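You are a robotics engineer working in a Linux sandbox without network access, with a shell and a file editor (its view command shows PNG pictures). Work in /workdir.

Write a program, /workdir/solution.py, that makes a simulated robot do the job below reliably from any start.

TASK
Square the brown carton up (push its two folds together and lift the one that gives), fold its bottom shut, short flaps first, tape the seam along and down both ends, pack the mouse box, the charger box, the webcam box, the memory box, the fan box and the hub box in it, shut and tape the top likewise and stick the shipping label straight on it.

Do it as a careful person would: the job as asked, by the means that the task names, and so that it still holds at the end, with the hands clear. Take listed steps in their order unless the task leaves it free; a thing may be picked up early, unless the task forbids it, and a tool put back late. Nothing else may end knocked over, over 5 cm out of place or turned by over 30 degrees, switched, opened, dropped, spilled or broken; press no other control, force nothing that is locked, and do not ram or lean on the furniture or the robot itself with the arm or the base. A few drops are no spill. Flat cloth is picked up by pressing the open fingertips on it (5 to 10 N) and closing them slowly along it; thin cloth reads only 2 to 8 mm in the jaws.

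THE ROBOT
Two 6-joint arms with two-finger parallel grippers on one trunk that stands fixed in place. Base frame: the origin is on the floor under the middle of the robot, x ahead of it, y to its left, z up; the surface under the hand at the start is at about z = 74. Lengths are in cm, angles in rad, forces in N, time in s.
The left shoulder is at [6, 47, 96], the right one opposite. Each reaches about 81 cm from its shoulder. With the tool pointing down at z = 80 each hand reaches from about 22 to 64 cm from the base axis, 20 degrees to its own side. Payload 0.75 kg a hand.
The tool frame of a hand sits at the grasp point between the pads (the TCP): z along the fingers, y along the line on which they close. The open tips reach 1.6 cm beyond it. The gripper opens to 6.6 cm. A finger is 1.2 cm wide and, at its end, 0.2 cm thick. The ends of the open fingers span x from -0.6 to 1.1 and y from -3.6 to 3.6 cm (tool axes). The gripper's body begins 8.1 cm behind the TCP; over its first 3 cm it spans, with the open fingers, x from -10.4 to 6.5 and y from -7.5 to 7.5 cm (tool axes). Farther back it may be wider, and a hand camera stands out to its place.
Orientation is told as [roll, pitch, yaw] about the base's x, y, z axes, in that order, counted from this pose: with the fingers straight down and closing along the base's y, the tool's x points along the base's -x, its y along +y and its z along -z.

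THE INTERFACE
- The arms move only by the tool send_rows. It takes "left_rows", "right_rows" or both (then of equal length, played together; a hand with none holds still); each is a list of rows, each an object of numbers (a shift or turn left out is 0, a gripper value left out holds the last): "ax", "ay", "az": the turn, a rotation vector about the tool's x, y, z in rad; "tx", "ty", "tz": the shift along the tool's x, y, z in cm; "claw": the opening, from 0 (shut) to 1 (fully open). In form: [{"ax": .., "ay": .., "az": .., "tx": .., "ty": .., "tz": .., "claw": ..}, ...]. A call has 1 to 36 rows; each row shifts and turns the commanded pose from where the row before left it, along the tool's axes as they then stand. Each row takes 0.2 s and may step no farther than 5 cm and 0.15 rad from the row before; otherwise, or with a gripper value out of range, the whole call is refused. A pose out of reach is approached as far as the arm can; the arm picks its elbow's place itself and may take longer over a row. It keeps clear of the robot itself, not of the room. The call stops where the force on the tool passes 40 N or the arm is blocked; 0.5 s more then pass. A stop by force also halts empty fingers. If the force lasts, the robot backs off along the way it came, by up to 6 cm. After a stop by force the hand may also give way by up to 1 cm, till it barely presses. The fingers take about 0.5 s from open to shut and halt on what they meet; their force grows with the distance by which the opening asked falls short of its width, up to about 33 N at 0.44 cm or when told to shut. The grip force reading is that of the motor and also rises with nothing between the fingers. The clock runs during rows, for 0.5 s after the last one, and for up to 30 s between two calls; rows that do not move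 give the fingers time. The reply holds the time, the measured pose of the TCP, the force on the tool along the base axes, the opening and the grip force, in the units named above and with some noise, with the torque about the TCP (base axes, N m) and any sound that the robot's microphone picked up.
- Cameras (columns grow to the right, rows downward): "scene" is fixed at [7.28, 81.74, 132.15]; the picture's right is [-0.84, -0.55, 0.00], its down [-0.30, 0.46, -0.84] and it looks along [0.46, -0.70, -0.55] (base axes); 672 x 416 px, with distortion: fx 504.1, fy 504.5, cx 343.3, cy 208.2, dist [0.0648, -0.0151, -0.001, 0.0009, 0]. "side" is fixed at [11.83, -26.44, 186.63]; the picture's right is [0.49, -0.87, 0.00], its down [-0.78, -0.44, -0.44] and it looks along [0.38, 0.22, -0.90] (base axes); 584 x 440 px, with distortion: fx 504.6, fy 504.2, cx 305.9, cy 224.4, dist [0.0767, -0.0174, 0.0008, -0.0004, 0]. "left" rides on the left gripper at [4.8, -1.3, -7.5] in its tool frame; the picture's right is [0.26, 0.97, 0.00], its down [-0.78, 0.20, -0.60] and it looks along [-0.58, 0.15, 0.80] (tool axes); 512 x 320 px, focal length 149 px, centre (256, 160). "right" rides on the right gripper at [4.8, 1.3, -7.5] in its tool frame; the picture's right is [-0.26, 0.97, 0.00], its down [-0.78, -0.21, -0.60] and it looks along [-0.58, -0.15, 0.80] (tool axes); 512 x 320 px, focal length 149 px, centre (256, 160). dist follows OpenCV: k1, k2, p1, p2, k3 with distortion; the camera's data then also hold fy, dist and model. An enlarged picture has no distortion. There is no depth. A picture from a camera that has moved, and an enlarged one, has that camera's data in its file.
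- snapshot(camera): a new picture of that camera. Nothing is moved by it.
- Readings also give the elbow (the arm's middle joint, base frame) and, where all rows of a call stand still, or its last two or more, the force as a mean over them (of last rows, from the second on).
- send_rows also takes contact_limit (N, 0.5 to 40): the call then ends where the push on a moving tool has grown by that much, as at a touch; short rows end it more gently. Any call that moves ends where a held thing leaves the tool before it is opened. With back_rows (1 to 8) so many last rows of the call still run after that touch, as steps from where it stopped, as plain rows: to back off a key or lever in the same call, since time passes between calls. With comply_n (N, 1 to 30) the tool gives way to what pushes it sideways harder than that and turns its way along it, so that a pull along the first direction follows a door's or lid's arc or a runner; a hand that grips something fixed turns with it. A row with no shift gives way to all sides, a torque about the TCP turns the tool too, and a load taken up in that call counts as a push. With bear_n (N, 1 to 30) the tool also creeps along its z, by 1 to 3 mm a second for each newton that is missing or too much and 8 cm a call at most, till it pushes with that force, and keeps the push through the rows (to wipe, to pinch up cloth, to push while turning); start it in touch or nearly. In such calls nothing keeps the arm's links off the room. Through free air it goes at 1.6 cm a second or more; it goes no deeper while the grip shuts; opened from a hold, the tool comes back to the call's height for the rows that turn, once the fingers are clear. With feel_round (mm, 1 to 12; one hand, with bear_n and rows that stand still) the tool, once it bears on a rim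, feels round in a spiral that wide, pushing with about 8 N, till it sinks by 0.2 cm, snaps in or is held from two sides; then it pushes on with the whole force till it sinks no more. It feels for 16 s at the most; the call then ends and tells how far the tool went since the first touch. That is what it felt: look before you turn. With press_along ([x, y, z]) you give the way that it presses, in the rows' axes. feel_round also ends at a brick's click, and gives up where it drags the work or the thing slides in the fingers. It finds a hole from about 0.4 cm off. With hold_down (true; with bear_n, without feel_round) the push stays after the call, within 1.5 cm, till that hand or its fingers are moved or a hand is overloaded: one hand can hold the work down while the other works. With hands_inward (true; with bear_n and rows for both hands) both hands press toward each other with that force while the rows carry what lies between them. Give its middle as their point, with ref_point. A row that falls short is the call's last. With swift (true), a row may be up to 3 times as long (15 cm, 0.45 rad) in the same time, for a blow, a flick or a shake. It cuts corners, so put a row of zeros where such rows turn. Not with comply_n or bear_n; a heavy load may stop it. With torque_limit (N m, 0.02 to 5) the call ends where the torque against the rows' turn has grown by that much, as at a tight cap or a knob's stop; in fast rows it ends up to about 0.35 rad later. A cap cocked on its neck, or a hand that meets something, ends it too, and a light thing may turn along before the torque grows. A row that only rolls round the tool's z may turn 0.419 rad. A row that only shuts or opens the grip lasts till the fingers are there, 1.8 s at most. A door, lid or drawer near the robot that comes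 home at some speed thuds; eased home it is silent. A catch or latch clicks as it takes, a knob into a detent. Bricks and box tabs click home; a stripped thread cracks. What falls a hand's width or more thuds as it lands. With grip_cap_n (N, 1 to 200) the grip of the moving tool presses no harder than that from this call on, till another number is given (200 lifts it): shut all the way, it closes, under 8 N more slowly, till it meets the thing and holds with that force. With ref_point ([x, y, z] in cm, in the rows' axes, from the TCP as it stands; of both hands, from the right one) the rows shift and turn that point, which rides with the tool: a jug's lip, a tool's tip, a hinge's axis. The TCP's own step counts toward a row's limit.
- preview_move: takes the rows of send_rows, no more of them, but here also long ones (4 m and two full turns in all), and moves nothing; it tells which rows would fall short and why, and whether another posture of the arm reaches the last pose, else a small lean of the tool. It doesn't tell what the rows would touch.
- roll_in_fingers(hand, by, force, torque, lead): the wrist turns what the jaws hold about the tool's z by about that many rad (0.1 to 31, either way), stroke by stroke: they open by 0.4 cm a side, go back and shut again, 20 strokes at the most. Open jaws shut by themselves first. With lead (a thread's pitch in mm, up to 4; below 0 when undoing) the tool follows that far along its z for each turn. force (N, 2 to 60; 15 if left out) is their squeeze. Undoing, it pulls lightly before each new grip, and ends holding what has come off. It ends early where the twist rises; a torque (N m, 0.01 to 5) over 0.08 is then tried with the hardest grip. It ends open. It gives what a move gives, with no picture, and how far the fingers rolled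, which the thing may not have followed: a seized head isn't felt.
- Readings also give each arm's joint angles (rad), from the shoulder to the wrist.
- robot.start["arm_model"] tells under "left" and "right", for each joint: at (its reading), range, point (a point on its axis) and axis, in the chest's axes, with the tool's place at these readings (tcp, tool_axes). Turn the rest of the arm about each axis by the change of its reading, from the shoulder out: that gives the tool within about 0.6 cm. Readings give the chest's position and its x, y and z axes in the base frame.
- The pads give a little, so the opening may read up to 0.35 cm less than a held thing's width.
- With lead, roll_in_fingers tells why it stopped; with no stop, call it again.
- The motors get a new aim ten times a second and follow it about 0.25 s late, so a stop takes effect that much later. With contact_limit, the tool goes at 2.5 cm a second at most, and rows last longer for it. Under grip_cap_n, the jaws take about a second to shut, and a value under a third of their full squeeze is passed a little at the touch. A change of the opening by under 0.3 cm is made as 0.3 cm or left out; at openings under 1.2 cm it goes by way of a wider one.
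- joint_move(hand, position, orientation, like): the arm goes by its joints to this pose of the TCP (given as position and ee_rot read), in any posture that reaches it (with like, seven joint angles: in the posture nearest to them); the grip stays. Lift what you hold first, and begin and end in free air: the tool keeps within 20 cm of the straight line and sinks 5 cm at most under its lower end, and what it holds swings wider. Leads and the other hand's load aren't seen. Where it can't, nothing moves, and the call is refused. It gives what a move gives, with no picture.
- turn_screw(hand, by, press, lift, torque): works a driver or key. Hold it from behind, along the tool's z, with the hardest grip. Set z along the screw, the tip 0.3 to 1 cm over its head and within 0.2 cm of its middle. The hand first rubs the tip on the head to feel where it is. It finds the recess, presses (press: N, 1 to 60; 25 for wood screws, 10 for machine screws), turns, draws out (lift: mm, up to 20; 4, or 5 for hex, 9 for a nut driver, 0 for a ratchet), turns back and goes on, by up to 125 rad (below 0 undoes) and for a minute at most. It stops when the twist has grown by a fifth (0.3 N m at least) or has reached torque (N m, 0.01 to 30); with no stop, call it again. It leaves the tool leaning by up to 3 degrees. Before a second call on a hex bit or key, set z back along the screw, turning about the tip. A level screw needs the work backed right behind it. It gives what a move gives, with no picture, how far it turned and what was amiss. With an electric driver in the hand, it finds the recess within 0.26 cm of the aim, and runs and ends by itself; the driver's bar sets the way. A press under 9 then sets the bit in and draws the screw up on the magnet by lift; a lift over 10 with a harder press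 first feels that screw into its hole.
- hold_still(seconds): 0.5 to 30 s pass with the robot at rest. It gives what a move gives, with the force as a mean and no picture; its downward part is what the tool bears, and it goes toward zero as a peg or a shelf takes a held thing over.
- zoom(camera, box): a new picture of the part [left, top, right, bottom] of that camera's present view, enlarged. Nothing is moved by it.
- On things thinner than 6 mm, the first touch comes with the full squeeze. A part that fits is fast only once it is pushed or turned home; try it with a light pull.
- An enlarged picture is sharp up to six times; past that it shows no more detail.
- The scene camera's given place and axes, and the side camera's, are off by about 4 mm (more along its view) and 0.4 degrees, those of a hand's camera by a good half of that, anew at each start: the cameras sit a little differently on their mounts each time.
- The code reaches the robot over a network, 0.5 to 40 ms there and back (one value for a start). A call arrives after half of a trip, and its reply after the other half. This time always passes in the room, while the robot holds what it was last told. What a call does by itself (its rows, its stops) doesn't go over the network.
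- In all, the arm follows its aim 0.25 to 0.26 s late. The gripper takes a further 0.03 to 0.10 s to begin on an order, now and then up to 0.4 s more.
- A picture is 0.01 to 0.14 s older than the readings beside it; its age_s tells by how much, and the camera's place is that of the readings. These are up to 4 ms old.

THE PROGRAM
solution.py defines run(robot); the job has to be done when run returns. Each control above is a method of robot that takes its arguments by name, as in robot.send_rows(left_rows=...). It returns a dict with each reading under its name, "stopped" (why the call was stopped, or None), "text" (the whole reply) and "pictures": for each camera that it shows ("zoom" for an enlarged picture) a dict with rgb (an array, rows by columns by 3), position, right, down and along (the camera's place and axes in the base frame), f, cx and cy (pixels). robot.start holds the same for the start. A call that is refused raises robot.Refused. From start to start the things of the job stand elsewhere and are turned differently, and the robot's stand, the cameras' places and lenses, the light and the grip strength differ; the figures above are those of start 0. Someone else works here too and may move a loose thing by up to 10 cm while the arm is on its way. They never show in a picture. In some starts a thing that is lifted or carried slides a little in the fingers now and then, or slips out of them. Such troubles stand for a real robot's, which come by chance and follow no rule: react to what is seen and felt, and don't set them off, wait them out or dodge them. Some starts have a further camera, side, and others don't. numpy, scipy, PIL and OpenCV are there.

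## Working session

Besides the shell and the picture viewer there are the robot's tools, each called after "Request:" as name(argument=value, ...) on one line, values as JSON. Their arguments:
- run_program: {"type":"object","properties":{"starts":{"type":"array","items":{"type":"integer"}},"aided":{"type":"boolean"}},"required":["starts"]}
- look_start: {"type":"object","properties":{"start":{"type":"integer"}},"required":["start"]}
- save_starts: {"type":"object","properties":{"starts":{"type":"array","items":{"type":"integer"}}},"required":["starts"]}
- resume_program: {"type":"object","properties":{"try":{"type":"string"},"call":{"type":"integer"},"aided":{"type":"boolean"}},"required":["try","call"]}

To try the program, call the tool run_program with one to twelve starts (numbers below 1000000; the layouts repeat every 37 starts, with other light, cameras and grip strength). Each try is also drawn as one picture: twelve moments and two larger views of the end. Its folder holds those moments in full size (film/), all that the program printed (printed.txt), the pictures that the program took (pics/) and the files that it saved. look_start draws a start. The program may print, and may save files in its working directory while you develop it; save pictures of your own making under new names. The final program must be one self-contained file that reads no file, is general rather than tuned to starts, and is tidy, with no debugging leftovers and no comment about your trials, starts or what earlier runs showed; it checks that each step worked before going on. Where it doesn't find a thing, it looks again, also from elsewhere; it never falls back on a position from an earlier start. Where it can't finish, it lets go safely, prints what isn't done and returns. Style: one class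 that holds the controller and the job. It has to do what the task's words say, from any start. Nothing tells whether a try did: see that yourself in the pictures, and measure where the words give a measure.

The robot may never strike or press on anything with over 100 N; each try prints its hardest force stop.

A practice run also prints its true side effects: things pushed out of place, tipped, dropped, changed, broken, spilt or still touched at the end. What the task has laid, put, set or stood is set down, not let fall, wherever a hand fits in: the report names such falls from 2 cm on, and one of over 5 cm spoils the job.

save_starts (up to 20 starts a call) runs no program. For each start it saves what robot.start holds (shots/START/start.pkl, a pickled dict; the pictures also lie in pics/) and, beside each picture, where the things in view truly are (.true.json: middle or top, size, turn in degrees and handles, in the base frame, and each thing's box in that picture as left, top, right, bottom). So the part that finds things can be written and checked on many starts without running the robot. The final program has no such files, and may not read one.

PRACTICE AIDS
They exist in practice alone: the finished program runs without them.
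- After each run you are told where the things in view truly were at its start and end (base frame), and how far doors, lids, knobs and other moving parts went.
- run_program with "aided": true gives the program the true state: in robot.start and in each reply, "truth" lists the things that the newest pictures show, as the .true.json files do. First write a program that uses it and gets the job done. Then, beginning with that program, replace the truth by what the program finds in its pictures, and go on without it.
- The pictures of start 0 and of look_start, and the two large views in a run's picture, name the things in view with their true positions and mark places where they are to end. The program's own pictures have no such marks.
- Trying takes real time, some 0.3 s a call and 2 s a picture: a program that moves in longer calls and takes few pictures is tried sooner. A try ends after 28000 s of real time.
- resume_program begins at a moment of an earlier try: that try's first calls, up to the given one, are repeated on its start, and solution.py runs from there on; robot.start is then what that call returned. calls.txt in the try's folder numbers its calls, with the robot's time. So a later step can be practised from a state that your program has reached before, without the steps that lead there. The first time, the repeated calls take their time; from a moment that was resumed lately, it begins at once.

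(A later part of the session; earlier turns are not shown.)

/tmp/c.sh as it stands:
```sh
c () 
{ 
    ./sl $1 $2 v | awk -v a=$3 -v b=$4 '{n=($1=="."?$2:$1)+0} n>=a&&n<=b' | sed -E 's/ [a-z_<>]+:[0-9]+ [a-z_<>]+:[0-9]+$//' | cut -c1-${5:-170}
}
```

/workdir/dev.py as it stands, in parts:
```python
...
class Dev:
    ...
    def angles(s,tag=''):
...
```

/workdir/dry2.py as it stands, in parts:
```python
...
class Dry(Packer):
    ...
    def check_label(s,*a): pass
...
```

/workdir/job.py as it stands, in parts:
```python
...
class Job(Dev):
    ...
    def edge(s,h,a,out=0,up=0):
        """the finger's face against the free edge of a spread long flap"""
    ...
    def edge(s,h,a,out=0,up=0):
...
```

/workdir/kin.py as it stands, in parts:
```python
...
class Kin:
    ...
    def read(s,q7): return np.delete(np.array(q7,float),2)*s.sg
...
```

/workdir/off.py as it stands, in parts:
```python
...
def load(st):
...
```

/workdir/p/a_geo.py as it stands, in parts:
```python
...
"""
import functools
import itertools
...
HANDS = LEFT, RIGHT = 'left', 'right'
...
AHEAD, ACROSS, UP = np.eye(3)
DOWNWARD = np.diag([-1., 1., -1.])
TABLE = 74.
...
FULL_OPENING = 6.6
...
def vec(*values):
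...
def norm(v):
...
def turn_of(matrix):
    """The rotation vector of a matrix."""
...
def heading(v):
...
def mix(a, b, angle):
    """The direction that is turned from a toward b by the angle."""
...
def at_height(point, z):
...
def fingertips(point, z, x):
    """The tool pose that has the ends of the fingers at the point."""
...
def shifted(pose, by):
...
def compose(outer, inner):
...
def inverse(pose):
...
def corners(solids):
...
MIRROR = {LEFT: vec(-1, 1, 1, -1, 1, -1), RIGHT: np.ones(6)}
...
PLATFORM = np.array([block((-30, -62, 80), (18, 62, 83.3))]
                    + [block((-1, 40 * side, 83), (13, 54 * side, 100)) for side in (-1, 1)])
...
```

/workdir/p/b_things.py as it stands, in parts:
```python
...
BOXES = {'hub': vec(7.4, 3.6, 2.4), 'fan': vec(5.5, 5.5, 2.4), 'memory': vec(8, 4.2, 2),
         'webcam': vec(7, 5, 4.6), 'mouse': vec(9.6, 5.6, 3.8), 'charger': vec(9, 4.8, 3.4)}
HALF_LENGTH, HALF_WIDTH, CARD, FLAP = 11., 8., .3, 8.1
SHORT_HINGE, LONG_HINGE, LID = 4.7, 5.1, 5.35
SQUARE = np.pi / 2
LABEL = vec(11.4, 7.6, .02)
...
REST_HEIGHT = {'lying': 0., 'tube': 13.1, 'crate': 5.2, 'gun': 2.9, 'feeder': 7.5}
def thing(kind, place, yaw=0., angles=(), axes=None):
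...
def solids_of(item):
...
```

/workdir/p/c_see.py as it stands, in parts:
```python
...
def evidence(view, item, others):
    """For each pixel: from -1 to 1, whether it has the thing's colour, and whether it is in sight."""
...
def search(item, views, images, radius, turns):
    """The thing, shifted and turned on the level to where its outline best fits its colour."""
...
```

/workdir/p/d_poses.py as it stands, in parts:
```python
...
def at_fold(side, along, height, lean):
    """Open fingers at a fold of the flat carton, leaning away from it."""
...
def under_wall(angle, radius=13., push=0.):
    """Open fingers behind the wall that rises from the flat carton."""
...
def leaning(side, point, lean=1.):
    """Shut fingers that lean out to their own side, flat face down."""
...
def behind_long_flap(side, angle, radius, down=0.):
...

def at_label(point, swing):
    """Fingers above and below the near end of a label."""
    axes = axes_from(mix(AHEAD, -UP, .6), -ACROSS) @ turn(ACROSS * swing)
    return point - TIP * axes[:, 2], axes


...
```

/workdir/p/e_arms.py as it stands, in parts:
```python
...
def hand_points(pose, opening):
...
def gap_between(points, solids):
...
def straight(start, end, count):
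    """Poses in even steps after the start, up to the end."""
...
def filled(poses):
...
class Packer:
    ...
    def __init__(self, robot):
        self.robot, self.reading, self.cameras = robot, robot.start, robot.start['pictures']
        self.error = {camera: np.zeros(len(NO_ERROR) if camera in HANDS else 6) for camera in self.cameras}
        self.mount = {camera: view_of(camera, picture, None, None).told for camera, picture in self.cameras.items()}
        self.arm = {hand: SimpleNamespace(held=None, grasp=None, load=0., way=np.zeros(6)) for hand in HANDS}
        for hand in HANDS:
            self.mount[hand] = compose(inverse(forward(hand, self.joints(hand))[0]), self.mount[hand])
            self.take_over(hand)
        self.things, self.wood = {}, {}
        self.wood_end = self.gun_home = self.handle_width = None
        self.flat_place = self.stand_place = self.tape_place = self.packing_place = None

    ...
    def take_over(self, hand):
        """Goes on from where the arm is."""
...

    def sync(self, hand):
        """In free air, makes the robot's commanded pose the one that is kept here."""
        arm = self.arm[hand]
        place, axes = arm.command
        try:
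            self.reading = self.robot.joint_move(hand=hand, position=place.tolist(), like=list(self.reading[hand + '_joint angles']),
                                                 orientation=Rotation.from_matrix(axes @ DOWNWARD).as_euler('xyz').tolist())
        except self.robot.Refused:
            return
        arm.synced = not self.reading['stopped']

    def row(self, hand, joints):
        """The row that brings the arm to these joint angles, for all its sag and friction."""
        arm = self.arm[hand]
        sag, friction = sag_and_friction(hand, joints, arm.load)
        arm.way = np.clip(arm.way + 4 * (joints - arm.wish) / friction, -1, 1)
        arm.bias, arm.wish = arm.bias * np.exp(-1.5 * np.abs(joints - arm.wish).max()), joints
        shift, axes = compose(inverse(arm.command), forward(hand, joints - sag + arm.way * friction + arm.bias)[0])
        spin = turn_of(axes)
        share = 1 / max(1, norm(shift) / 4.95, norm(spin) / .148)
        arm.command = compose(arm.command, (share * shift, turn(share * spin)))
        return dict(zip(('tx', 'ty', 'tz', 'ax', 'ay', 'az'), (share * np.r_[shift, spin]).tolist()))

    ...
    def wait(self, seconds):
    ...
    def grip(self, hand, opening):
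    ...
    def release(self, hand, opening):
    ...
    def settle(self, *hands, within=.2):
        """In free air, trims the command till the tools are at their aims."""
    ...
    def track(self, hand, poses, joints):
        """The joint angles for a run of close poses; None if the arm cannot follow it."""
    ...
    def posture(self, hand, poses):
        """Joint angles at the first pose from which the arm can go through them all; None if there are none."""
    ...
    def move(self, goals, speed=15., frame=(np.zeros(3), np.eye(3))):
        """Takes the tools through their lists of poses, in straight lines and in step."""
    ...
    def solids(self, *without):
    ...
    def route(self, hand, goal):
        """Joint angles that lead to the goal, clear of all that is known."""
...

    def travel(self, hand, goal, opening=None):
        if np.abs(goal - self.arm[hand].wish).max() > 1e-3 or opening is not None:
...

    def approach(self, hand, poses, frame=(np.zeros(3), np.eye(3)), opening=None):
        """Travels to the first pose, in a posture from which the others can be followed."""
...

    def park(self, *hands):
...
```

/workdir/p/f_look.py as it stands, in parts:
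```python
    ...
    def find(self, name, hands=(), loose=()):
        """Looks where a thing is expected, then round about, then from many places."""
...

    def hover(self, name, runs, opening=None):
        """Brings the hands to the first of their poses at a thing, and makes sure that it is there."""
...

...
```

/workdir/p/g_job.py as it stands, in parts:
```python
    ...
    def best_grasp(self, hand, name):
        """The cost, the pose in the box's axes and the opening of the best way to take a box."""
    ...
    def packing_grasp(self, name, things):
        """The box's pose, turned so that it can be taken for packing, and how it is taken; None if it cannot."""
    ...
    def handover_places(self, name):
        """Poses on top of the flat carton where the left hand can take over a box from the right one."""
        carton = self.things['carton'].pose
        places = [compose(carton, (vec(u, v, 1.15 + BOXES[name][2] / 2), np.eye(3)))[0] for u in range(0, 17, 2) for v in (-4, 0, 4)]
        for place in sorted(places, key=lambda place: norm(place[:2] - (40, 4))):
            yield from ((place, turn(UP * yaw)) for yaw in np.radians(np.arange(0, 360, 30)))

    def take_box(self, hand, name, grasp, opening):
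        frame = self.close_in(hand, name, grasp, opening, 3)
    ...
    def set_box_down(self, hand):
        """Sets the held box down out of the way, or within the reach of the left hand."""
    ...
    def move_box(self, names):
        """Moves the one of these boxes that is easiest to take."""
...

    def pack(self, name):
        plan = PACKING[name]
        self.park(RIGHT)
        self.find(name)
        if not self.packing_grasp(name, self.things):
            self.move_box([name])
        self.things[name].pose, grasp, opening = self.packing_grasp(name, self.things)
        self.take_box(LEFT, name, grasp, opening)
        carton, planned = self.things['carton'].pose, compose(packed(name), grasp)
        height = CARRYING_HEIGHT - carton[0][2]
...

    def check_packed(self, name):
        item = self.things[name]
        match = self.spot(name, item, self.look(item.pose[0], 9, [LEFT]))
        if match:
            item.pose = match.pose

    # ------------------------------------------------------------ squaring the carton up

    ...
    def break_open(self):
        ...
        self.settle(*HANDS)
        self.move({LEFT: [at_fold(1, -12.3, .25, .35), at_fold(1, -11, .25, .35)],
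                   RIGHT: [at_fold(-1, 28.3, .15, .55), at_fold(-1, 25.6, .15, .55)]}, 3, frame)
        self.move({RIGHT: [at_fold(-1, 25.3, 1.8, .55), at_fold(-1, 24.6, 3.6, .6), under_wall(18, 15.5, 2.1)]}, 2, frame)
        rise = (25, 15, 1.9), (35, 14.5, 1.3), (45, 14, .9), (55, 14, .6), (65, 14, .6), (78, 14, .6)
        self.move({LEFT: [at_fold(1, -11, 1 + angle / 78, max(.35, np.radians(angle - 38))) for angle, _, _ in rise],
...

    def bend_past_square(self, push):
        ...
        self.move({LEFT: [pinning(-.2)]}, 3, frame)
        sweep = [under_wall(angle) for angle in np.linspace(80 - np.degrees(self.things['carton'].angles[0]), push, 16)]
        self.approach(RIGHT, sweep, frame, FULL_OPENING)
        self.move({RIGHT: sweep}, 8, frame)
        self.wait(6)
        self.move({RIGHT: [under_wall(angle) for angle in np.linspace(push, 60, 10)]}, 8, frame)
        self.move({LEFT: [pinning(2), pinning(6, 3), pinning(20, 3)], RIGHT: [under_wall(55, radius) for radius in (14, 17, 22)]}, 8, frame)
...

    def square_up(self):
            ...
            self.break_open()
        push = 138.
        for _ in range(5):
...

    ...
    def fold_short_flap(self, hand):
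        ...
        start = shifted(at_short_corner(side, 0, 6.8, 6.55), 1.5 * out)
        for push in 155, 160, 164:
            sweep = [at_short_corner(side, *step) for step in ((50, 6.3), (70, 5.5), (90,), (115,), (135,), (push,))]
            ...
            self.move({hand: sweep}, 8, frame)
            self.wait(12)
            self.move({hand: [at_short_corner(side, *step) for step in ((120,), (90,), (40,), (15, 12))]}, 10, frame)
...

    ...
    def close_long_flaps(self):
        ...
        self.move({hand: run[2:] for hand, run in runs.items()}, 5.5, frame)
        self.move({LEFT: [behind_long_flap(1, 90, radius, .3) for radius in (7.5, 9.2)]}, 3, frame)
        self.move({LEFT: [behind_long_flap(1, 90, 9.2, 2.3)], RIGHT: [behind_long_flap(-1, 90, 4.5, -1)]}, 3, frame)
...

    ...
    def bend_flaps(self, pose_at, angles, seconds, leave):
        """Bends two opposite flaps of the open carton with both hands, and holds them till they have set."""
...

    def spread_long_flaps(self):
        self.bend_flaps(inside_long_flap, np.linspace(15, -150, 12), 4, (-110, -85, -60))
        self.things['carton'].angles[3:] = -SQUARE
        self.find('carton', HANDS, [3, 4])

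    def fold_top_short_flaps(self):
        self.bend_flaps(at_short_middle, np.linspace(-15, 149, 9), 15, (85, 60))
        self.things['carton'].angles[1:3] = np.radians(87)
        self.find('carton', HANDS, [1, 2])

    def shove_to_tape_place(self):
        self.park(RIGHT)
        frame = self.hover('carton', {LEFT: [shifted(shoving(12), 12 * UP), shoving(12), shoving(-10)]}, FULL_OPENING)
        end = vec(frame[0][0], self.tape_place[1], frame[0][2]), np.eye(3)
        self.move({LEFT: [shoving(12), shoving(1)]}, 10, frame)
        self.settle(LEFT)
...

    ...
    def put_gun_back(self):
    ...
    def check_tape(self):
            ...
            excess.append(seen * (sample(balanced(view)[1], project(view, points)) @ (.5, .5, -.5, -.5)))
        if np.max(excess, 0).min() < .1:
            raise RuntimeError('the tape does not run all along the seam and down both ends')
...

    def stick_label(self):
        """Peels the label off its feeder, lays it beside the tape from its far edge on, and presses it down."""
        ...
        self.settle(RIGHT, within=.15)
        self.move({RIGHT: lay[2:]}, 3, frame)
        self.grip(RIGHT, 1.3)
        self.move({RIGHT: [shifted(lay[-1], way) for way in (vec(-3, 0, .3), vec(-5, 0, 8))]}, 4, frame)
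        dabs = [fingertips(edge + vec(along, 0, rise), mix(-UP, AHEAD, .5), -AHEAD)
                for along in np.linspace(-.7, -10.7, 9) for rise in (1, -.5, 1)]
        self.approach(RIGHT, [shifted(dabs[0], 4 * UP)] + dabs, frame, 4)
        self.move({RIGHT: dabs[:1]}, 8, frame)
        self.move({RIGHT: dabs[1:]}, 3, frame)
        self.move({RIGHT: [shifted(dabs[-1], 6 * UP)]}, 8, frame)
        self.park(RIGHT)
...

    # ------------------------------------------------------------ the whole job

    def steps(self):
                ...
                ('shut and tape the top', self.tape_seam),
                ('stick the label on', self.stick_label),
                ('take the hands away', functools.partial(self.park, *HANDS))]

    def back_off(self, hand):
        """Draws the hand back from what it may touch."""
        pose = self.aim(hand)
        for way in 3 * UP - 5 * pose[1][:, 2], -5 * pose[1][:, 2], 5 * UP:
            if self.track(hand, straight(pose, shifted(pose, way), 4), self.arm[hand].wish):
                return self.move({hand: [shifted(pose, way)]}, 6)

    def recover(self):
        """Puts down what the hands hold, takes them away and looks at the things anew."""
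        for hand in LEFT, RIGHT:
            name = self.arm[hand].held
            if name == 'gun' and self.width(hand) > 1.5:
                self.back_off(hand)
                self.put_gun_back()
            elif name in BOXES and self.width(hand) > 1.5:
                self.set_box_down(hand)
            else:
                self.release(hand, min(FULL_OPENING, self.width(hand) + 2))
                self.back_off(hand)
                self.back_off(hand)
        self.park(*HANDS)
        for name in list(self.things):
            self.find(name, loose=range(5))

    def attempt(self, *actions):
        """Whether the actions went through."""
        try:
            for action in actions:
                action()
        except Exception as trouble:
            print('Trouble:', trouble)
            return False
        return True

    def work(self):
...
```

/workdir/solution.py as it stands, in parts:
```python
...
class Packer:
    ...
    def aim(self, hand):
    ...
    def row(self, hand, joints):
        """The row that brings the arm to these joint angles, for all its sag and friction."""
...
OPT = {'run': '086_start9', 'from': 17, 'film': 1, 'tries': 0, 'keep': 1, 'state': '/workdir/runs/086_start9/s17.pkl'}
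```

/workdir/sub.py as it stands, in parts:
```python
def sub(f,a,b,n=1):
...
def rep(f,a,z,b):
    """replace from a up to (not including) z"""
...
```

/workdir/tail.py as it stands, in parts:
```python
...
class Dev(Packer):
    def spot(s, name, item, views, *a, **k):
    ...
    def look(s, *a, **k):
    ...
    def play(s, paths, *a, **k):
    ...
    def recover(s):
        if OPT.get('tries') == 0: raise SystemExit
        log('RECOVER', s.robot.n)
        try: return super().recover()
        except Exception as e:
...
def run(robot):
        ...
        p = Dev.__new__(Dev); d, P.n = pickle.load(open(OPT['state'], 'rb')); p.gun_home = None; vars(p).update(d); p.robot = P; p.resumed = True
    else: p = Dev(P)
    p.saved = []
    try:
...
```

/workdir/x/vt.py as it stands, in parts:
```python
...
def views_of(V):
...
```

```bash
cd /workdir && . /tmp/c.sh; c 086_start5 5 240 262 220; ./sl 086_start5 4 | grep spot | cut -c1-200; python3 m.py 086_start5 1 1400 'f025*_carton.jpg' 'f027*_carton.jpg'
```

```text
 . 250 t443 l [35.9 8.1 106.3] lag[0.1 -0.1 0.2] F[6. -3. -0.] w0.00 travel:1034
 . 251 t446 r [35.8 -18.9 106.] lag[0. -0. -0.] F[0. -0. 4.] w0.00 travel:1034
 255 spot carton tube [37.77 -5.42 87.1] yaw 0.1 [1. 86. 85. 0. 0.] q0.93 c0.72 moved 0.1 | err [-0.11 0.24 0.] 0.1 bab=-1 baw=92 frb=0 frt=1 leb=85 lew=88 rib=86 riw=88 | hover:1126 close_long_flaps:1546 tape_
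 . 256 t448 l [35.8 5.5 98.1] lag[0. -0.1 0.] F[1. -0. 3.] w0.00 r [35.7 -16.5 98.3] lag[-0.1 -0.1 0.2] F[0. 0. 2.] w0.00
 . 257 t449 r [35.8 -16.4 97.8] lag[0.1 0. -0.2] F[-4. -3. 1.] w0.00 settle:942
 . 258 t450 r [35.7 -16.4 98.] lag[-0.1 0. -0.1] F[-2. 1. -2.] w0.00 settle:942
 . 259 t454 l [36.3 -2.3 94.5] lag[0.5 -0.1 1.8] F[-6. 11. 16.] w0.00 r [36. -10.5 90.9] lag[0.2 -0.4 -0.7] F[1. -8. 2.] w0.00
 . 260 t456 l [38. -3.6 94.3] lag[0. 0. 0.] F[2. 0. 5.] w0.00
 . 261 t457 l [38. -3.7 94.4] lag[0. -0.1 0.1] F[-1. 4. 1.] w1.98 grip:914
 . 262 t459 l [37.5 0.6 101.] lag[-0.3 0. 1.] F[5. -6. -1.] w2.00 back_off:1862
 206 spot carton tube [38.43 0.67 87.1] yaw -90.5 [5. 0. 0. 0. 0.] q0.93 c0.62 moved 0.0 | err [-0.08 0.2 0.] 0.5 bab=0 bat=0 baw=95 frb=0 leb=1 lew=85 rib=0 riw=85 | hover:1126 pinch:1470 fold_bottom
 221 spot carton tube [38.23 0.37 87.01] yaw -90.4 [2. 0. 85. 0. 0.] q0.89 c0.65 moved 0.5 | err [-0.01 0.25 -0.09] 0.6 bab=-0 bat=-0 baw=92 frb=0 leb=86 let=0 lew=88 rib=0 riw=88 | fold_short_flap:15
 228 spot carton tube [38.24 0.38 87.01] yaw -90.5 [2. 0. 85. 0. 0.] q0.87 c0.62 moved 0.0 | err [-0.1 0.28 -0.09] 0.5 bab=-0 baw=92 frb=0 leb=86 let=0 lew=88 rib=0 riw=88 | hover:1126 pinch:1470 fold
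 241 spot carton tube [38.35 -0.09 87.03] yaw -89.8 [1. 86. 85. 0. 0.] q0.90 c0.67 moved 0.4 | err [0. 0.26 -0.06] 0.2 bab=-1 bat=-0 baw=90 frb=0 leb=86 lew=90 rib=86 rit=0 riw=90 | fold_short_flap:15
 249 spot carton tube [37.75 -5.33 87.1] yaw 0.1 [1. 86. 85. 0. 0.] q0.93 c0.67 moved 0.7 | err [-0.13 0.32 0.] 0.1 bab=-1 bat=-0 baw=92 frb=0 leb=85 let=0 lew=88 rib=86 riw=88 | fold_bottom_short_fla
/workdir/runs/086_start5 2
```

View /workdir/v/m.png

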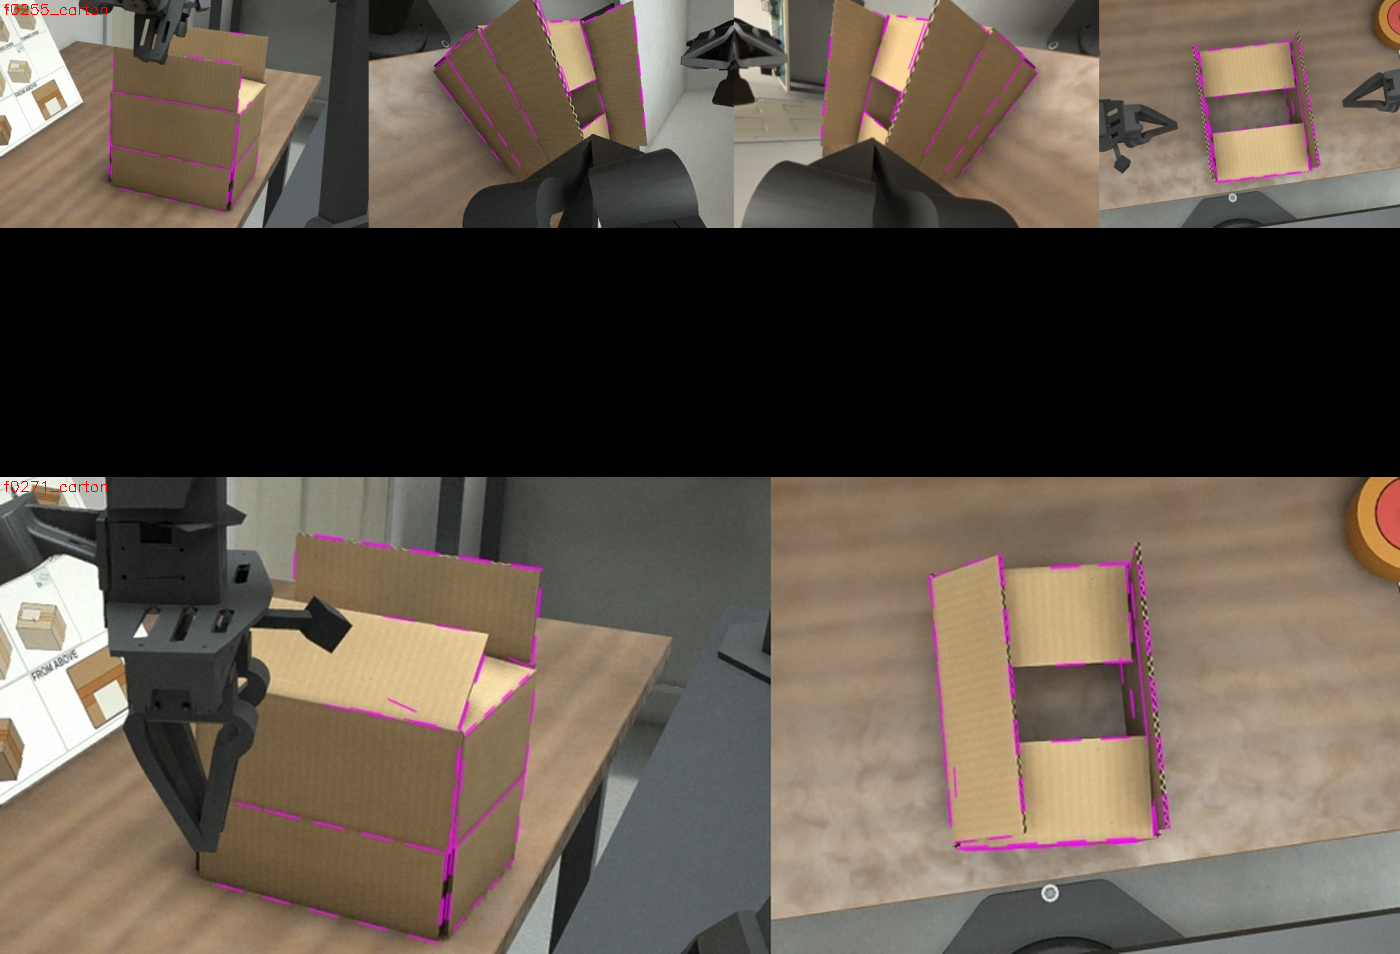

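```bash
cd /workdir && for r in runs/086_start* runs/083_start8 runs/085_start*; do echo "$(basename $r): $(grep -E 'hover.*close_long_flaps' $r/log.txt | grep spot | sed -E 's/ +/ /g; s/.*yaw [-0-9.]+ (\[[^]]*\]).*\] [-0-9.]+ (.*) \| .*/\1 \2/; s/ (ba[bt]|fr[bt]|baw|riw)=[-0-9]+//g' | tr '\n' ';')"; done | cut -c1-200; grep -h check_packed runs/086_start*/log.txt runs/083_start8/log.txt | sed -E 's/ +/ /g' | awk '{printf "%s %s %s %s %s %s | ", $2,$3,$10,$11,$12,$13; if (NR%4==0) print ""}'
```

```text
086_start0: 
086_start19: [ 2. 86. 86. 0. 0.] leb=86 lew=88 rib=85;[ 0. 88. 88. -90. -89.] let=88 lew=90 rit=88;
086_start2: [ 2. 86. 94. 0. 0.] leb=85 lew=88 rib=85;
086_start3: [ 2. 86. 99. 0. 2.] leb=86 lew=88 rib=85;[ 0. 85. 88. -89. -89.] let=86 rib=90 rit=88;[-1. 87. 91. 85. 89.] leb=90 let=90 lew=89 rit=90;
086_start30: 
086_start5: [ 1. 86. 85. 0. 0.] leb=85 lew=88 rib=86;[ 2. 87. 77. 45. 1.] leb=86 let=0 lew=88 rib=89;
086_start6: [ 2. 86. 86. 0. 0.] leb=86 lew=88 rib=85;
086_start9: [ 2. 86. 86. 0. 0.] leb=85 lew=88 rib=85;[ 0. 88. 88. -88. -91.] let=88 lew=89 rit=88;
083_start8: [ 2. 86. 86. 0. 0.] leb=85 lew=88 rib=85;[ 0. 87. 86. -87. -91.] let=87 rib=90 rit=87;
085_start0: 
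085_start2: 
085_start3: 
085_start30: [ 2. 85. 95. 0. 0.] leb=86 lew=88 rib=85;
085_start5: 
085_start9: [ 2. 86. 90. 0. 0.] leb=87 lew=88 rib=85;[ 0. 88. 85. -90. -89.] let=89 rib=90 rit=85;
spot hub 86.4 q1.00 c0.28 moved | spot fan 88.4 q0.95 c0.40 moved | spot memory 89.2 q0.97 c0.20 moved | spot webcam -176.5 q1.00 c0.44 moved | 
spot mouse 89.1 q0.99 c0.55 moved | spot charger q0.96 c0.73 moved 0.2 | spot hub 92.8 q1.00 c0.36 moved | spot fan 92.1 q0.97 c0.30 moved | 
spot memory 91.7 q1.00 c0.15 moved | spot webcam -173.7 q1.00 c0.33 moved | spot mouse 91.5 q0.94 c0.41 moved | spot charger q0.93 c0.56 moved 0.1 | 
spot hub 83.0 q1.00 c0.29 moved | spot hub 92.9 q1.00 c0.32 moved | spot fan 87.3 q0.85 c0.39 moved | spot memory 88.4 q0.98 c0.31 moved | 
spot webcam 179.6 q1.00 c0.36 moved | spot mouse 89.2 q0.97 c0.56 moved | spot charger 89.8 q0.99 c0.67 moved | spot hub 90.0 q1.00 c0.38 moved | 
spot fan 90.1 q0.89 c0.47 moved | MISS memory 72.6 q0.60 c0.20 moved | spot webcam -172.2 q0.88 c0.38 moved | spot mouse 91.4 q0.97 c0.56 moved | 
spot charger 89.8 q0.92 c0.64 moved | 
```

```bash
cd /workdir && for r in runs/086_start* runs/083_start8; do echo "$(basename $r): $(grep -E 'spot carton' $r/log.txt | grep -E 'square_up:[0-9]+$|stand_up:[0-9]+$|fold_short_flap' | grep -v -E 'break_open|drag|bend_past' | sed -E 's/ +/ /g; s/\[ /[/g; s/ ([0-9]+) spot carton ([a-z]).*yaw [-0-9.]+ \[([-0-9.]*) [^]]*\].* (lew=[0-9]+).*/\1\2 \3 \4/' | cut -c1-30| tr '\n' ';')"; done | cut -c1-200; . /tmp/c.sh; c 086_start9 2 164 200 150;  c 086_start9 4 206 216 150
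```

```text
086_start0: 
086_start19:  179 spot carton lying [46.16 ;184t -0. lew=90;194t 8. lew=82;211t 2. lew=88;233t 2. lew=88;
086_start2: 180l -0. lew=90;185t -0. lew=90;198t 6. lew=84;216t 3. lew=88;236t 2. lew=88;
086_start3: 205l -0. lew=90;210t -0. lew=90;221t 6. lew=83;237t 2. lew=88;260t 3. lew=88;
086_start30: 
086_start5: 186l -0. lew=90;192t -0. lew=90;202t 5. lew=85;221t 2. lew=88;241t 1. lew=90;
086_start6: 157l -0. lew=90;162t -0. lew=90;172t 8. lew=82;189t 3. lew=88;209t 2. lew=88;
086_start9: 177l -0. lew=90;182t -0. lew=90;193t 8. lew=82;212t 2. lew=88;234t 2. lew=88;
083_start8: 147l 60. lew=29;157l -1. lew=91;163t -1. lew=91;179t 5. lew=80;199t 3. lew=88;221t 2. lew=88;
 . 164 t258 l [30.4 21.1 83.2] lag[0.2 -0.1 0.2] F[1. -1. 2.] w0.00 travel:1034
 167 spot carton lying [45.16 14.36 74.] yaw -101.3 [64. 0. 0. 0. 0.] q0.79 c0.67 moved 0.1 | err [-0.24 0.26 -0.2] -0.3 bab=0 bat=0 baw=154 frb=0 leb
 . 168 t260 l [32.8 19.2 77.2] lag[0.1 -0.1 0.1] F[-3. 2. 5.] w0.00
 . 169 t261 l [33.2 18.7 75.9] lag[0.5 -0.7 1.1] F[-7. 7. 19.] w0.00
 . 170 t262 r [41. -10.3 79.2] lag[0.7 -0.6 -0.] F[-4. -11. 6.] w6.54 travel:1034
 . 171 t269 r [44.7 11.6 84.1] lag[0.1 -0.1 0.4] F[-4. -6. 4.] w6.57
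 . 173 t280 r [41.6 -4.3 86.2] lag[0.2 -0.2 -0.3] F[4. 4. -3.] w6.57
 . 174 t283 l [30.3 21.2 95.] lag[0.1 0.1 -0.1] F[-0. 0. -3.] w0.00 r [40.3 -10. 93.] lag[-0. -0. -0.3] F[6. 3. -3.] w6.57
 177 spot carton lying [46.14 15.99 74.] yaw -101.4 [-0. 0. 0. 0. 0.] q0.89 c0.70 moved 1.9 | err [-0.26 0.29 -0.2] -0.4 bab=0 bat=0 baw=90 frb=-0 frt
 . 206 t332 l [44.8 12.6 99.5] lag[0.1 0.5 -0.1] F[-6. 8. 0.] w0.00
 . 207 t335 l [43.9 10.7 90.3] lag[-0. -1.1 1.3] F[6. -11. 6.] w0.00
 . 209 t350 l [44.1 11.9 104.5] lag[0.1 -0.1 -0.4] F[-0. -1. -3.] w0.00
 212 spot carton tube [38.44 2.58 87.17] yaw -89.9 [2. 0. 86. 0. 0.] q0.91 c0.75 moved 0.8 | err [-0.21 0.39 -0.05] 0.1 bab=0 bat=-0 baw=92 frb=-0 leb
 . 213 t354 r [46.7 -0.6 98.3] lag[-0. 0.3 -0.2] F[-3. -2. -2.] w4.59 grip:914
 . 214 t355 r [47. -4.4 103.5] lag[0.2 -0.1 0.] F[8. 8. 1.] w4.59
 . 215 t359 r [28.2 -54.1 106.4] lag[-0.1 -0.3 -0.1] F[6. -1. 2.] w4.59 travel:1034
 . 216 t363 l [47.8 9.5 103.1] lag[0.1 -0. -0.1] F[-5. 3. -1.] w5.01 travel:1034
```

```bash
cd /workdir
python3 - <<'E'
from sub import *
# --- arms
rep('e','    def sync(self, hand):','    def row(self, hand, joints):','''    def sync(self, hand):
        """In free air, brings the arm by its joints to the commanded pose that is kept here."""
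        arm = self.arm[hand]
        (place, axes), arm.synced = arm.command, False
        with contextlib.suppress(self.robot.Refused):
            self.reading = self.robot.joint_move(hand=hand, position=place.tolist(), like=np.insert(arm.wish * MIRROR[hand], 2, 0).tolist(),
                                                 orientation=Rotation.from_matrix(axes @ DOWNWARD).as_euler('xyz').tolist())
            arm.synced = not self.reading['stopped']

''')
rep('e','    def travel(self, hand, goal, opening=None):','    def approach(','''    def pass_straight_wrist(self, hand, path):
        """Rows cannot steer the wrist while it is straight, so the arm goes by its joints there."""
        for joints in path:
            self.row(hand, joints)
        self.sync(hand)
        if not self.arm[hand].synced:
            self.take_over(hand)
            raise RuntimeError('the arm does not get past its straight wrist')

    def travel(self, hand, goal, opening=None):
        if np.abs(goal - self.arm[hand].wish).max() > 1e-3 or opening is not None:
            for bent, part in itertools.groupby(self.route(hand, goal) + [goal], lambda joints: joints is goal or abs(joints[4]) > .25):
                if bent:
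                    self.play({hand: list(part)}, opening)
                else:
                    self.pass_straight_wrist(hand, part)
        if not self.arm[hand].synced:
            self.sync(hand)

''')
# --- looking
sub('f','''    def hover(self, name, runs, opening=None):''','''    def find_fallen(self, name, hand):
        """Looks for a thing that has slipped out of the hand: on the table, or on what stands there."""
        place, axes = self.things[name].pose
        rest = TABLE + (BOXES[name][2] / 2 if name in BOXES else REST_HEIGHT[name])
        guesses = [thing(name, at_height(place, rest + height), heading(axes[:, 0])) for height in (0, .9, 3.2, 4.5)]
        views = self.look(guesses[0].pose[0], 20, [hand])
        matches = (self.spot(name, guess, views, (14, 14)) for guess in guesses)
        match = max(filter(None, matches), key=lambda match: match.rating, default=None)
        self.things[name] = thing(name, match.pose[0], axes=match.pose[1]) if match else guesses[0]

    def hover(self, name, runs, opening=None):''')
# --- job
sub('g','''        self.park(RIGHT)
        self.find(name)
        if not self.packing_grasp(name, self.things):
            self.move_box([name])
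''','''        self.park(RIGHT)
        if not self.packing_grasp(name, self.things):
            if self.in_carton(name) and not self.best_grasp(LEFT, name)[1]:
                del self.things[name]
                return
            self.move_box([name])
''')
sub('g','''    def pack(self, name):
''','''    def in_carton(self, name):
        place = compose(inverse(self.things['carton'].pose), self.things[name].pose)[0]
        return (np.abs(place) < (HALF_LENGTH, HALF_WIDTH, SHORT_HINGE - 1)).all()

    def pack(self, name):
        """Sets a box down in the carton. One that has fallen in is set down anew if the fingers can get at it."""
''')
rep('g','    def check_packed(self, name):','    # ------------------------------------------------------------ squaring','''    def check_packed(self, name):
        item = self.things[name]
        views = self.look(item.pose[0], 9, [LEFT])
        if max(search(item, [view], [evidence(view, item, self.solids(name))], 2, [0])[1] for view in views) < .05:
            raise RuntimeError(f'the {name} box does not lie at its place in the carton')

''')
sub('g','''        self.move({LEFT: [at_fold(1, -12.3, .25, .35), at_fold(1, -11, .25, .35)],
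                   RIGHT: [at_fold(-1, 28.3, .15, .55), at_fold(-1, 25.6, .15, .55)]}, 3, frame)
''','''        self.move({LEFT: [at_fold(1, -12.3, .3, .35), at_fold(1, -11.2, .35, .35)],
                   RIGHT: [at_fold(-1, 28.3, .2, .55), at_fold(-1, 26.1, .3, .55)]}, 2, frame)
''')
sub('g','''        self.move({RIGHT: [at_fold(-1, 25.3, 1.8, .55), at_fold(-1, 24.6, 3.6, .6), under_wall(18, 15.5, 2.1)]}, 2, frame)
''','''        self.move({RIGHT: [at_fold(-1, 25.2, 1.8, .55), at_fold(-1, 24.4, 3.6, .6), under_wall(18, 15.5, 2.2)]}, 2, frame)
''')
sub('g','''        sweep = [under_wall(angle) for angle in np.linspace(80 - np.degrees(self.things['carton'].angles[0]), push, 16)]
        self.approach(RIGHT, sweep, frame, FULL_OPENING)
        self.move({RIGHT: sweep}, 8, frame)
        self.wait(6)
''','''        angles = np.linspace(80 - np.degrees(self.things['carton'].angles[0]), push, 16)
        sweep = [under_wall(angles[0], 18)] + [under_wall(angle) for angle in angles]
        self.approach(RIGHT, sweep, frame, FULL_OPENING)
        self.move({RIGHT: sweep}, 8, frame)
        self.wait(10)
''')
sub('g','push = 138.','push = 142.')
sub('g','for push in 155, 160, 164:','for push in 161, 165, 168:')
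sub('g','self.wait(12)','self.wait(16)')
sub('g','''        carton = self.things['carton']
        if carton.angles[3] < -.5:
''','''        carton = self.things['carton']
        if carton.angles[3:].min() > np.radians(80):
            frame = self.hover('carton', {LEFT: [behind_long_flap(1, 90, 9.2, down) for down in (-7, 2.3)]}, 0)
            return self.move({LEFT: [behind_long_flap(1, 90, 9.2, 2.3)]}, 4, frame)
        if carton.angles[3] < -.5:
''')
sub('g','''behind_long_flap(1, 90, radius, .3) for radius in (7.5, 9.2)''','''behind_long_flap(1, 90, radius, -.3) for radius in (7.2, 9.2)''')
sub('g','if np.max(excess, 0).min() < .1:','if np.max(excess, 0).min() < .05:')
sub('g','''        self.move({RIGHT: lay[2:]}, 3, frame)
        self.grip(RIGHT, 1.3)
        self.move({RIGHT: [shifted(lay[-1], way) for way in (vec(-3, 0, .3), vec(-5, 0, 8))]}, 4, frame)
''','''        self.move({RIGHT: lay[2:]}, 3, frame)
        hold = [leaning(1, edge + vec(-2.5, 1, rise), .7) for rise in (7, 2, -.8)]
        self.approach(LEFT, hold, frame, 0)
        self.move({LEFT: hold[1:]}, 5, frame)
        self.grip(RIGHT, 1.3)
        self.move({RIGHT: [shifted(lay[-1], way) for way in (vec(-3, 0, .3), vec(-5, 0, 8))]}, 4, frame)
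        self.move({LEFT: hold[:1]}, 8, frame)
        self.park(LEFT)
''')
rep('g','    def back_off(self, hand):','    def attempt(','''    def back_off(self, hand):
        """Draws the hand back from what it may touch: along its fingers if it can, then upward."""
        for rise in 0, 4:
            pose = self.aim(hand)
            for way in rise * UP - 5 * pose[1][:, 2], 3 * UP - 3 * pose[1][:, 2], 5 * UP:
                if self.track(hand, straight(pose, shifted(pose, way), 4), self.arm[hand].wish):
                    self.move({hand: [shifted(pose, way)]}, 6)
                    break

    def free_hand(self, hand):
        """Puts down what the hand holds, or looks where it has fallen, and draws the hand back."""
        name, width = self.arm[hand].held, self.width(hand)
        if name == 'gun' and width > 1.5:
            self.back_off(hand)
            return self.put_gun_back()
        if name in BOXES and width > 1.5:
            return self.set_box_down(hand)
        if name == 'carton' and width > .1:
            self.move({hand: [shifted(self.aim(hand), (TABLE - corners(solids_of(self.things[name]))[..., 2].min()) * UP)]}, 4)
        if name or width > .1:
            self.release(hand, min(FULL_OPENING, width + 1.5))
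        self.back_off(hand)
        if name not in (None, 'carton'):
            self.find_fallen(name, hand)

    def recover(self):
        """Takes the hands away, and looks at the carton anew."""
        for hand in LEFT, RIGHT:
            self.free_hand(hand)
        self.park(*HANDS)
        if 'carton' in self.things:
            self.find('carton', loose=range(5))

''')
sub('a','import functools','import contextlib\nimport functools')
E
sed -n 1,30p p/a_geo.py; cat > x/cp.py <<'E'
from off import *
from x.vt import views_of
import re
for log in sorted(glob.glob('runs/08[3-6]*/log.txt')):
    out=[]
    for n,name in re.findall(r'\n +(\d+) (?:spot|MISS) (\w+) .*check_packed',open(log).read()):
        name,item,V,a,others,T=pickle.load(open(log[:-7]+'f%04d_%s.pkl'%(int(n),name),'rb')); V=views_of(V)
        sc=lambda it:max(search(it,[v],[evidence(v,it,others)],2,[0])[1] for v in V)
        other=thing(item.kind,item.pose[0]*(1,1,1)+vec(-8 if name in('hub','fan') else 8,0,0),0,(),item.pose[1])
        out.append('%s %.2f/%.2f'%(name,sc(item),sc(other)))
    if out: print(log[5:-8],' '.join(out))
E
./px cp
```

```text
"""Sets up a carton, packs six boxes in it, tapes it shut and labels it.

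Lengths are in cm. A pose is a pair of a place and a matrix whose columns are its axes.
"""
import contextlib
import functools
import itertools
import re
from types import SimpleNamespace

import cv2
import numpy as np
from scipy.spatial.transform import Rotation

HANDS = LEFT, RIGHT = 'left', 'right'
SIDE = {LEFT: 1, RIGHT: -1}
AHEAD, ACROSS, UP = np.eye(3)
DOWNWARD = np.diag([-1., 1., -1.])
TABLE = 74.
TIP = 1.6
FULL_OPENING = 6.6
NOTHING = np.zeros((0, 5, 3))


# ---------------------------------------------------------------- geometry

def vec(*values):
    return np.array(values, float)


083_start8 hub 0.59/0.19 fan 0.67/0.24 memory 0.32/0.07 webcam 0.45/0.09 mouse 0.59/0.04 charger 0.65/0.20
085_start9 hub 0.58/0.03 fan 0.60/0.03 memory 0.55/0.18 webcam 0.67/0.12 mouse 0.74/0.04 charger 0.76/0.12
086_start19 hub 0.64/0.12 fan 0.54/0.09 memory 0.36/0.32 webcam 0.61/0.09 mouse 0.64/0.17 charger 0.71/0.25
086_start3 hub 0.59/0.15 fan 0.61/0.23 memory 0.28/0.23 webcam 0.50/0.08 mouse 0.73/0.02 charger 0.70/0.32
086_start6 hub 0.65/0.19
086_start9 hub 0.59/0.05 fan 0.54/0.05 memory 0.51/0.13 webcam 0.62/0.18 mouse 0.74/0.04 charger 0.70/0.12
```

```bash
cd /workdir && python3 - <<'E'
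from sub import *
sub('g','2, [0])[1] for view in views) < .05:','2, [0])[1] for view in views) < .2:')
rep('g','    def stick_label(self):','    # ------------------------------------------------------------ the whole job','''    def peel_label(self):
        """Takes the label by its free end, with the hand swung so that it can go on to the carton."""
        feeder = self.things['feeder'].pose
        onward = compose(inverse(feeder), self.things['carton'].pose)

        def way(swing):
            return [at_label(point, swing) for point in PEELING] + [compose(onward, at_label(point, swing)) for point in LAYING]

        def merit(swing):
            """The hand needs room, and its wrist should not have to straighten."""
            run = [compose(feeder, pose) for pose in way(swing)]
            joints = self.posture(RIGHT, run)
            if joints is None:
                return -9
            bend = np.abs(self.track(RIGHT, filled(run), joints))[:, 4].min()
            return min(1.5, gap_between(hand_points(run[1], 3), np.vstack([PLATFORM, self.solids('feeder')]))) + min(1, 4 * bend)

        self.park(LEFT)
        self.swing = max((-.5, .5, -.25, .25, -.75, .75, 0), key=merit)
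        peel = way(self.swing)[:len(PEELING)]
        feeder = self.hover('feeder', {RIGHT: way(self.swing)}, 3)
        self.move({RIGHT: peel[1:2]}, 10, feeder)
        self.settle(RIGHT)
        self.move({RIGHT: peel[2:3]}, 5, feeder)
        self.settle(RIGHT, within=.15)
        self.grip(RIGHT, 0)
        self.move({RIGHT: peel[3:]}, 3, feeder)
        left_behind = self.spot('feeder', self.things['feeder'], self.look(feeder[0], 12))
        if left_behind and left_behind.colour > .45:
            raise RuntimeError('the label is still on its feeder')

    def lay_label(self):
        """Lays the label beside the tape from its far edge on; the left hand holds it while the right one lets go."""
        frame = self.find('carton').pose
        lay = [at_label(point, self.swing) for point in LAYING]
        hold = [leaning(1, LABEL_EDGE + vec(-2.5, 1, rise), .7) for rise in (7, 2, -.8)]
        self.approach(RIGHT, lay, frame)
        self.move({RIGHT: lay[1:2]}, 10, frame)
        self.settle(RIGHT, within=.15)
        self.move({RIGHT: lay[2:]}, 3, frame)
        self.approach(LEFT, hold, frame, 0)
        self.move({LEFT: hold[1:]}, 5, frame)
        self.grip(RIGHT, 1.3)
        self.move({RIGHT: [shifted(lay[-1], way) for way in (vec(-3, 0, .3), vec(-5, 0, 8))]}, 4, frame)
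        self.move({LEFT: hold[:1]}, 8, frame)
        self.park(LEFT)

    def press_label(self):
        dabs = [fingertips(LABEL_EDGE + vec(along, 0, rise), mix(-UP, AHEAD, .5), -AHEAD)
                for along in np.linspace(-.7, -10.7, 9) for rise in (1, -.5, 1)]
        frame = self.hover('carton', {RIGHT: [shifted(dabs[0], 4 * UP)] + dabs}, 4)
        self.move({RIGHT: dabs[:1]}, 8, frame)
        self.move({RIGHT: dabs[1:]}, 3, frame)
        self.move({RIGHT: [shifted(dabs[-1], 6 * UP)]}, 8, frame)
        self.park(RIGHT)
        place, axes = compose(self.find('carton').pose, (LABEL_EDGE - LABEL[0] / 2 * AHEAD, np.eye(3)))
        label = self.spot('label', thing('label', place, axes=axes), self.look(place, 11))
        if not label or norm(turn_of(label.pose[1] @ axes.T)) > .15:
            raise RuntimeError('the label does not lie straight on the carton')

''')
sub('g',"""                ('stick the label on', self.stick_label),
""","""                ('peel the label off', self.peel_label),
                ('lay it on the carton', self.lay_label),
                ('press it down', self.press_label),
""")
sub('d','''def at_label(point, swing):''','''# The way of the label's near end: off the feeder, and down on the carton round the place of its far edge.
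LABEL_EDGE = vec(5.7, -4.05, LID)
PEELING = [vec(along - 4.3, 0, rise) for along, rise in ((-4, 7), (-3, 0), (0, 0), (0, 1.1), (.7, 3), (2.5, 7), (4, 13))]
LAYING = [LABEL_EDGE + radius * mix(-AHEAD, UP, np.radians(angle))
          for angle, radius in ((65, 15), (55, 12), (47, 9.8), (35, 9.8), (22, 9.7), (11.5, 9.5))]


def at_label(point, swing):''')
sub('e','self.wood_end = self.gun_home = self.handle_width = None','self.wood_end = self.gun_home = self.handle_width = self.swing = None')
s=open('tail.py').read()
s=s.replace("""        if OPT.get('tries') == 0: raise SystemExit
""","""        if OPT.get('tries') == 0: raise SystemExit
        s.last = None
""").replace("""    else: p = Dev(P)
""","""    else:
        if OPT.get('noside'): P.start = {**P.start, 'pictures': {k: v for k, v in P.start['pictures'].items() if k != 'side'}}
        p = Dev(P)
""")
open('tail.py','w').write(s)
E
cat dry2.py | head -70; cat dryall
```

```text
"""ideal robot, known things: reach and clearance of the whole job. python3 dry2.py [layouts]"""
import glob,pickle,sys,time,traceback
exec(''.join(open(f).read() for f in sorted(glob.glob('/workdir/p/[a-z]_*.py'))))
np.set_printoptions(precision=2,suppress=True,linewidth=170)
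LAY=pickle.load(open('st/layouts.pkl','rb'))
class Fake:
    class Refused(Exception): pass
    def __init__(s,n): s.start=pickle.load(open(f'/workdir/shots/{n}/start.pkl','rb')); s.n=0; s.rows=0; s.w={h:6.6 for h in HANDS}
    def rep(s):
        s.n+=1; r=dict(s.start)
        for h in HANDS: r[h+'_joint angles']=np.insert(s.p.arm[h].wish*MIRROR[h],2,0); r[h+'_width']=s.w[h]
        return r
    def send_rows(s,**kw):
        for h in HANDS:
            rows=kw.get(h+'_rows')
            if rows and 'claw' in rows[0]:
                s.w[h]=rows[0]['claw']*6.6
                if s.w[h]==0:
                    f=sys._getframe(4); n=f.f_code.co_name
                    if n=='take_box': L=f.f_locals; s.w[h]=BOXES[L['name']][np.abs(L['grasp'][1][:2,1]).argmax()]-.1
                    if n=='pinch': s.w[h]=.23
                    if n=='grip_gun': s.w[h]=2.1
        s.rows+=len(rows or kw['left_rows']); return s.rep()
    def __getattr__(s,k): return lambda **kw: s.rep()
class Dry(Packer):
    def survey(s): s.park(*HANDS); s.things=s.lay; s.wood_end=62; s.lay_out_work()
    def find(s,name,*a): s.robot.n+=2; return s.things[name]
    def gauge(s,*a): pass
    def check_packed(s,*a): pass
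    def check_tape(s,*a): pass
    def feel_roller(s): pass
    def tape_end(s,side,tilt,torque):
        s.roll(6,(13.3*side,-3.3-.8*side,tilt)); free=s.aim(RIGHT); tw=lambda r:compose(shifted(free,r*UP-1.9*side*AHEAD),(0*UP,turn(UP*side*.5)))
        pose=s.things['gun'].pose; s.move({RIGHT:[tw(r) for r in ((0,-.5,3) if side>0 else (0,1.5,-2.3))]+[shifted(free,(4.5 if side>0 else 1.2)*UP)]})
    def attempt(s,*a):
        for f in a: f()
        return True
    def check_label(s,*a): pass
    def play(s,paths,opening=None):
        f=sys._getframe(1)
        while f.f_code.co_name in('move','move_gun','roll','settle','grip','release','travel','approach','park','hover','close_in','carry_tube','<listcomp>'): f=f.f_back
        where=f.f_code.co_name
        for i in range(0,max(map(len,paths.values())),2):
            Q={h:paths[h][i] if h in paths else s.arm[h].wish for h in HANDS}
            for h in paths:
                a=s.arm[h]; pose,el,wr,_=forward(h,Q[h]); w=s.width(h); o=RIGHT if h==LEFT else LEFT
                P=hand_points(pose,w); body=P[len(P)-len(BODY_POINTS):]
                G={n:gap_between(P,solids_of(t)) for n,t in s.things.items() if n!=a.held and n!='carton' and not(where=='take_box' and n==f.f_locals['name']) and not(n=='gun' and 'gun' in where) and not(n=='feeder' and 'label' in where) and not (n in BOXES and n==f.f_locals.get('name'))}
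                G['table']=body[:,2].min()-74; G['plat']=min(gap_between(P,PLATFORM),gap_between(np.linspace(el,wr,7),PLATFORM[:1])-4); G['arm']=gap_between(P,arm_solids(o,Q[o],NO_ERROR,s.width(o)))
                if a.held=='gun':
                    gp=lattice(placed(shape('gun',())[0],compose(pose,a.grasp)),3); G['gun-feeder']=gap_between(gp,solids_of(s.things['feeder'])); G['gun-arm']=gap_between(gp,arm_solids(o,Q[o],NO_ERROR,0))
                    if where not in('tape_seam','tape_end'): G['gun-carton']=gap_between(np.vstack([gp,P]),solids_of(s.things['carton']))
                    G['torque']=132-1.53*norm((wr-SHOULDER[h])[:2])-.85*norm((pose[0]-SHOULDER[h])[:2])+1
                if where in('pack','take_box','set_box_down','stick_label','take_gun','grip_gun'): G['carton']=gap_between(body,solids_of(s.things['carton']))
                G['q5']=abs(Q[h][4])*5 if sys._getframe(1).f_code.co_name=='move' else 9
                for k,g in G.items():
                    key=(where,h[0],k)
                    if g<min(.5,s.worst.get(key,(9,))[0]): s.worst[key]=g,f.f_lineno
        super().play(paths,opening)
for n in [int(a) for a in sys.argv[1:]] or range(37):
    r=Fake(n); p=r.p=Dry(r); p.lay=LAY[n]; p.worst={}; t=time.time()
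    g=p.lay['gun']; k=0
    try: p.work(); end='ok'
    except Exception as e: end='FAIL %s @ %s'%(e,[f'{x.name}:{x.line[:50]}' for x in traceback.extract_tb(e.__traceback__)[2:4]] if not isinstance(e,RuntimeError) else [f'{x.name}:{x.lineno}' for x in traceback.extract_tb(e.__traceback__)[2:]])
    print(n,end,'y0 %.0f'%p.flat_place[0][1],'calls',r.n,'rows',r.rows,'%.0fs'%(time.time()-t),' '.join('%s/%s/%s:%.1f@%d'%(*k,*v) for k,v in p.worst.items()),flush=True)
#!/bin/bash
(python3 dry2.py $(seq 0 2 36) > /tmp/a.txt &  python3 dry2.py $(seq 1 2 36) > /tmp/b.txt; wait); sort -n /tmp/a.txt /tmp/b.txt | sed -E 's/calls [0-9]+ rows [0-9]+ [0-9]+s//' | grep -vE '^[0-9]+ ok y0 [0-9]+ *$' | cut -c1-250
```

```bash
cd /workdir && python3 - <<'E'
from sub import *
rep('g','    def spread_long_flaps(self):','    def shove_to_tape_place','''    def spread_long_flaps(self):
        self.bend_flaps(inside_long_flap, np.linspace(15, -150, 12), 4, (-110, -85, -60))
        self.things['carton'].angles[3:] = -SQUARE
        if self.find('carton', HANDS, [3, 4]).angles[3:].max() > np.radians(-70):
            raise RuntimeError('a long flap does not stay out')

    def fold_top_short_flaps(self):
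        for push in 150, 154:
            self.bend_flaps(at_short_middle, np.linspace(-15, push, 9), 18, (85, 60))
            self.things['carton'].angles[1:3] = np.radians(87)
            if self.find('carton', HANDS, [1, 2]).angles[1:3].min() > np.radians(82):
                return
        raise RuntimeError('a short flap does not stay down')

''')
s=open('dry2.py').read()
s=s.replace("    def check_label(s,*a): pass\n","    def look(s,*a): return []\n    def spot(s,name,item,*a): return None if name=='feeder' else item\n").replace("'stick_label'","'peel_label'").replace("'carry_tube',","'carry_tube','pass_straight_wrist',")
open('dry2.py','w').write(s)
E
(python3 dry2.py 0 3 9 19 > /tmp/a.txt & python3 dry2.py 5 6 29 36 > /tmp/b.txt; wait); cat /tmp/a.txt /tmp/b.txt | cut -c1-260; ./build keep=1
```

```text
0 ok y0 10 calls 470 rows 3019 14s 
3 ok y0 12 calls 423 rows 2812 11s 
9 ok y0 19 calls 438 rows 2796 12s take_gun/r/gun-feeder:0.2@1719 put_gun_back/r/gun-feeder:0.2@1736
19 ok y0 21 calls 432 rows 2769 12s set_box_down/l/q5:0.3@1337 break_open/l/webcam:-0.0@1464
5 ok y0 9 calls 438 rows 2911 14s 
6 ok y0 18 calls 429 rows 2801 11s 
29 ok y0 15 calls 438 rows 2823 12s lay_label/l/arm:0.2@1869
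36 ok y0 9 calls 427 rows 2846 13s peel_label/r/gun:-0.2@1851
```

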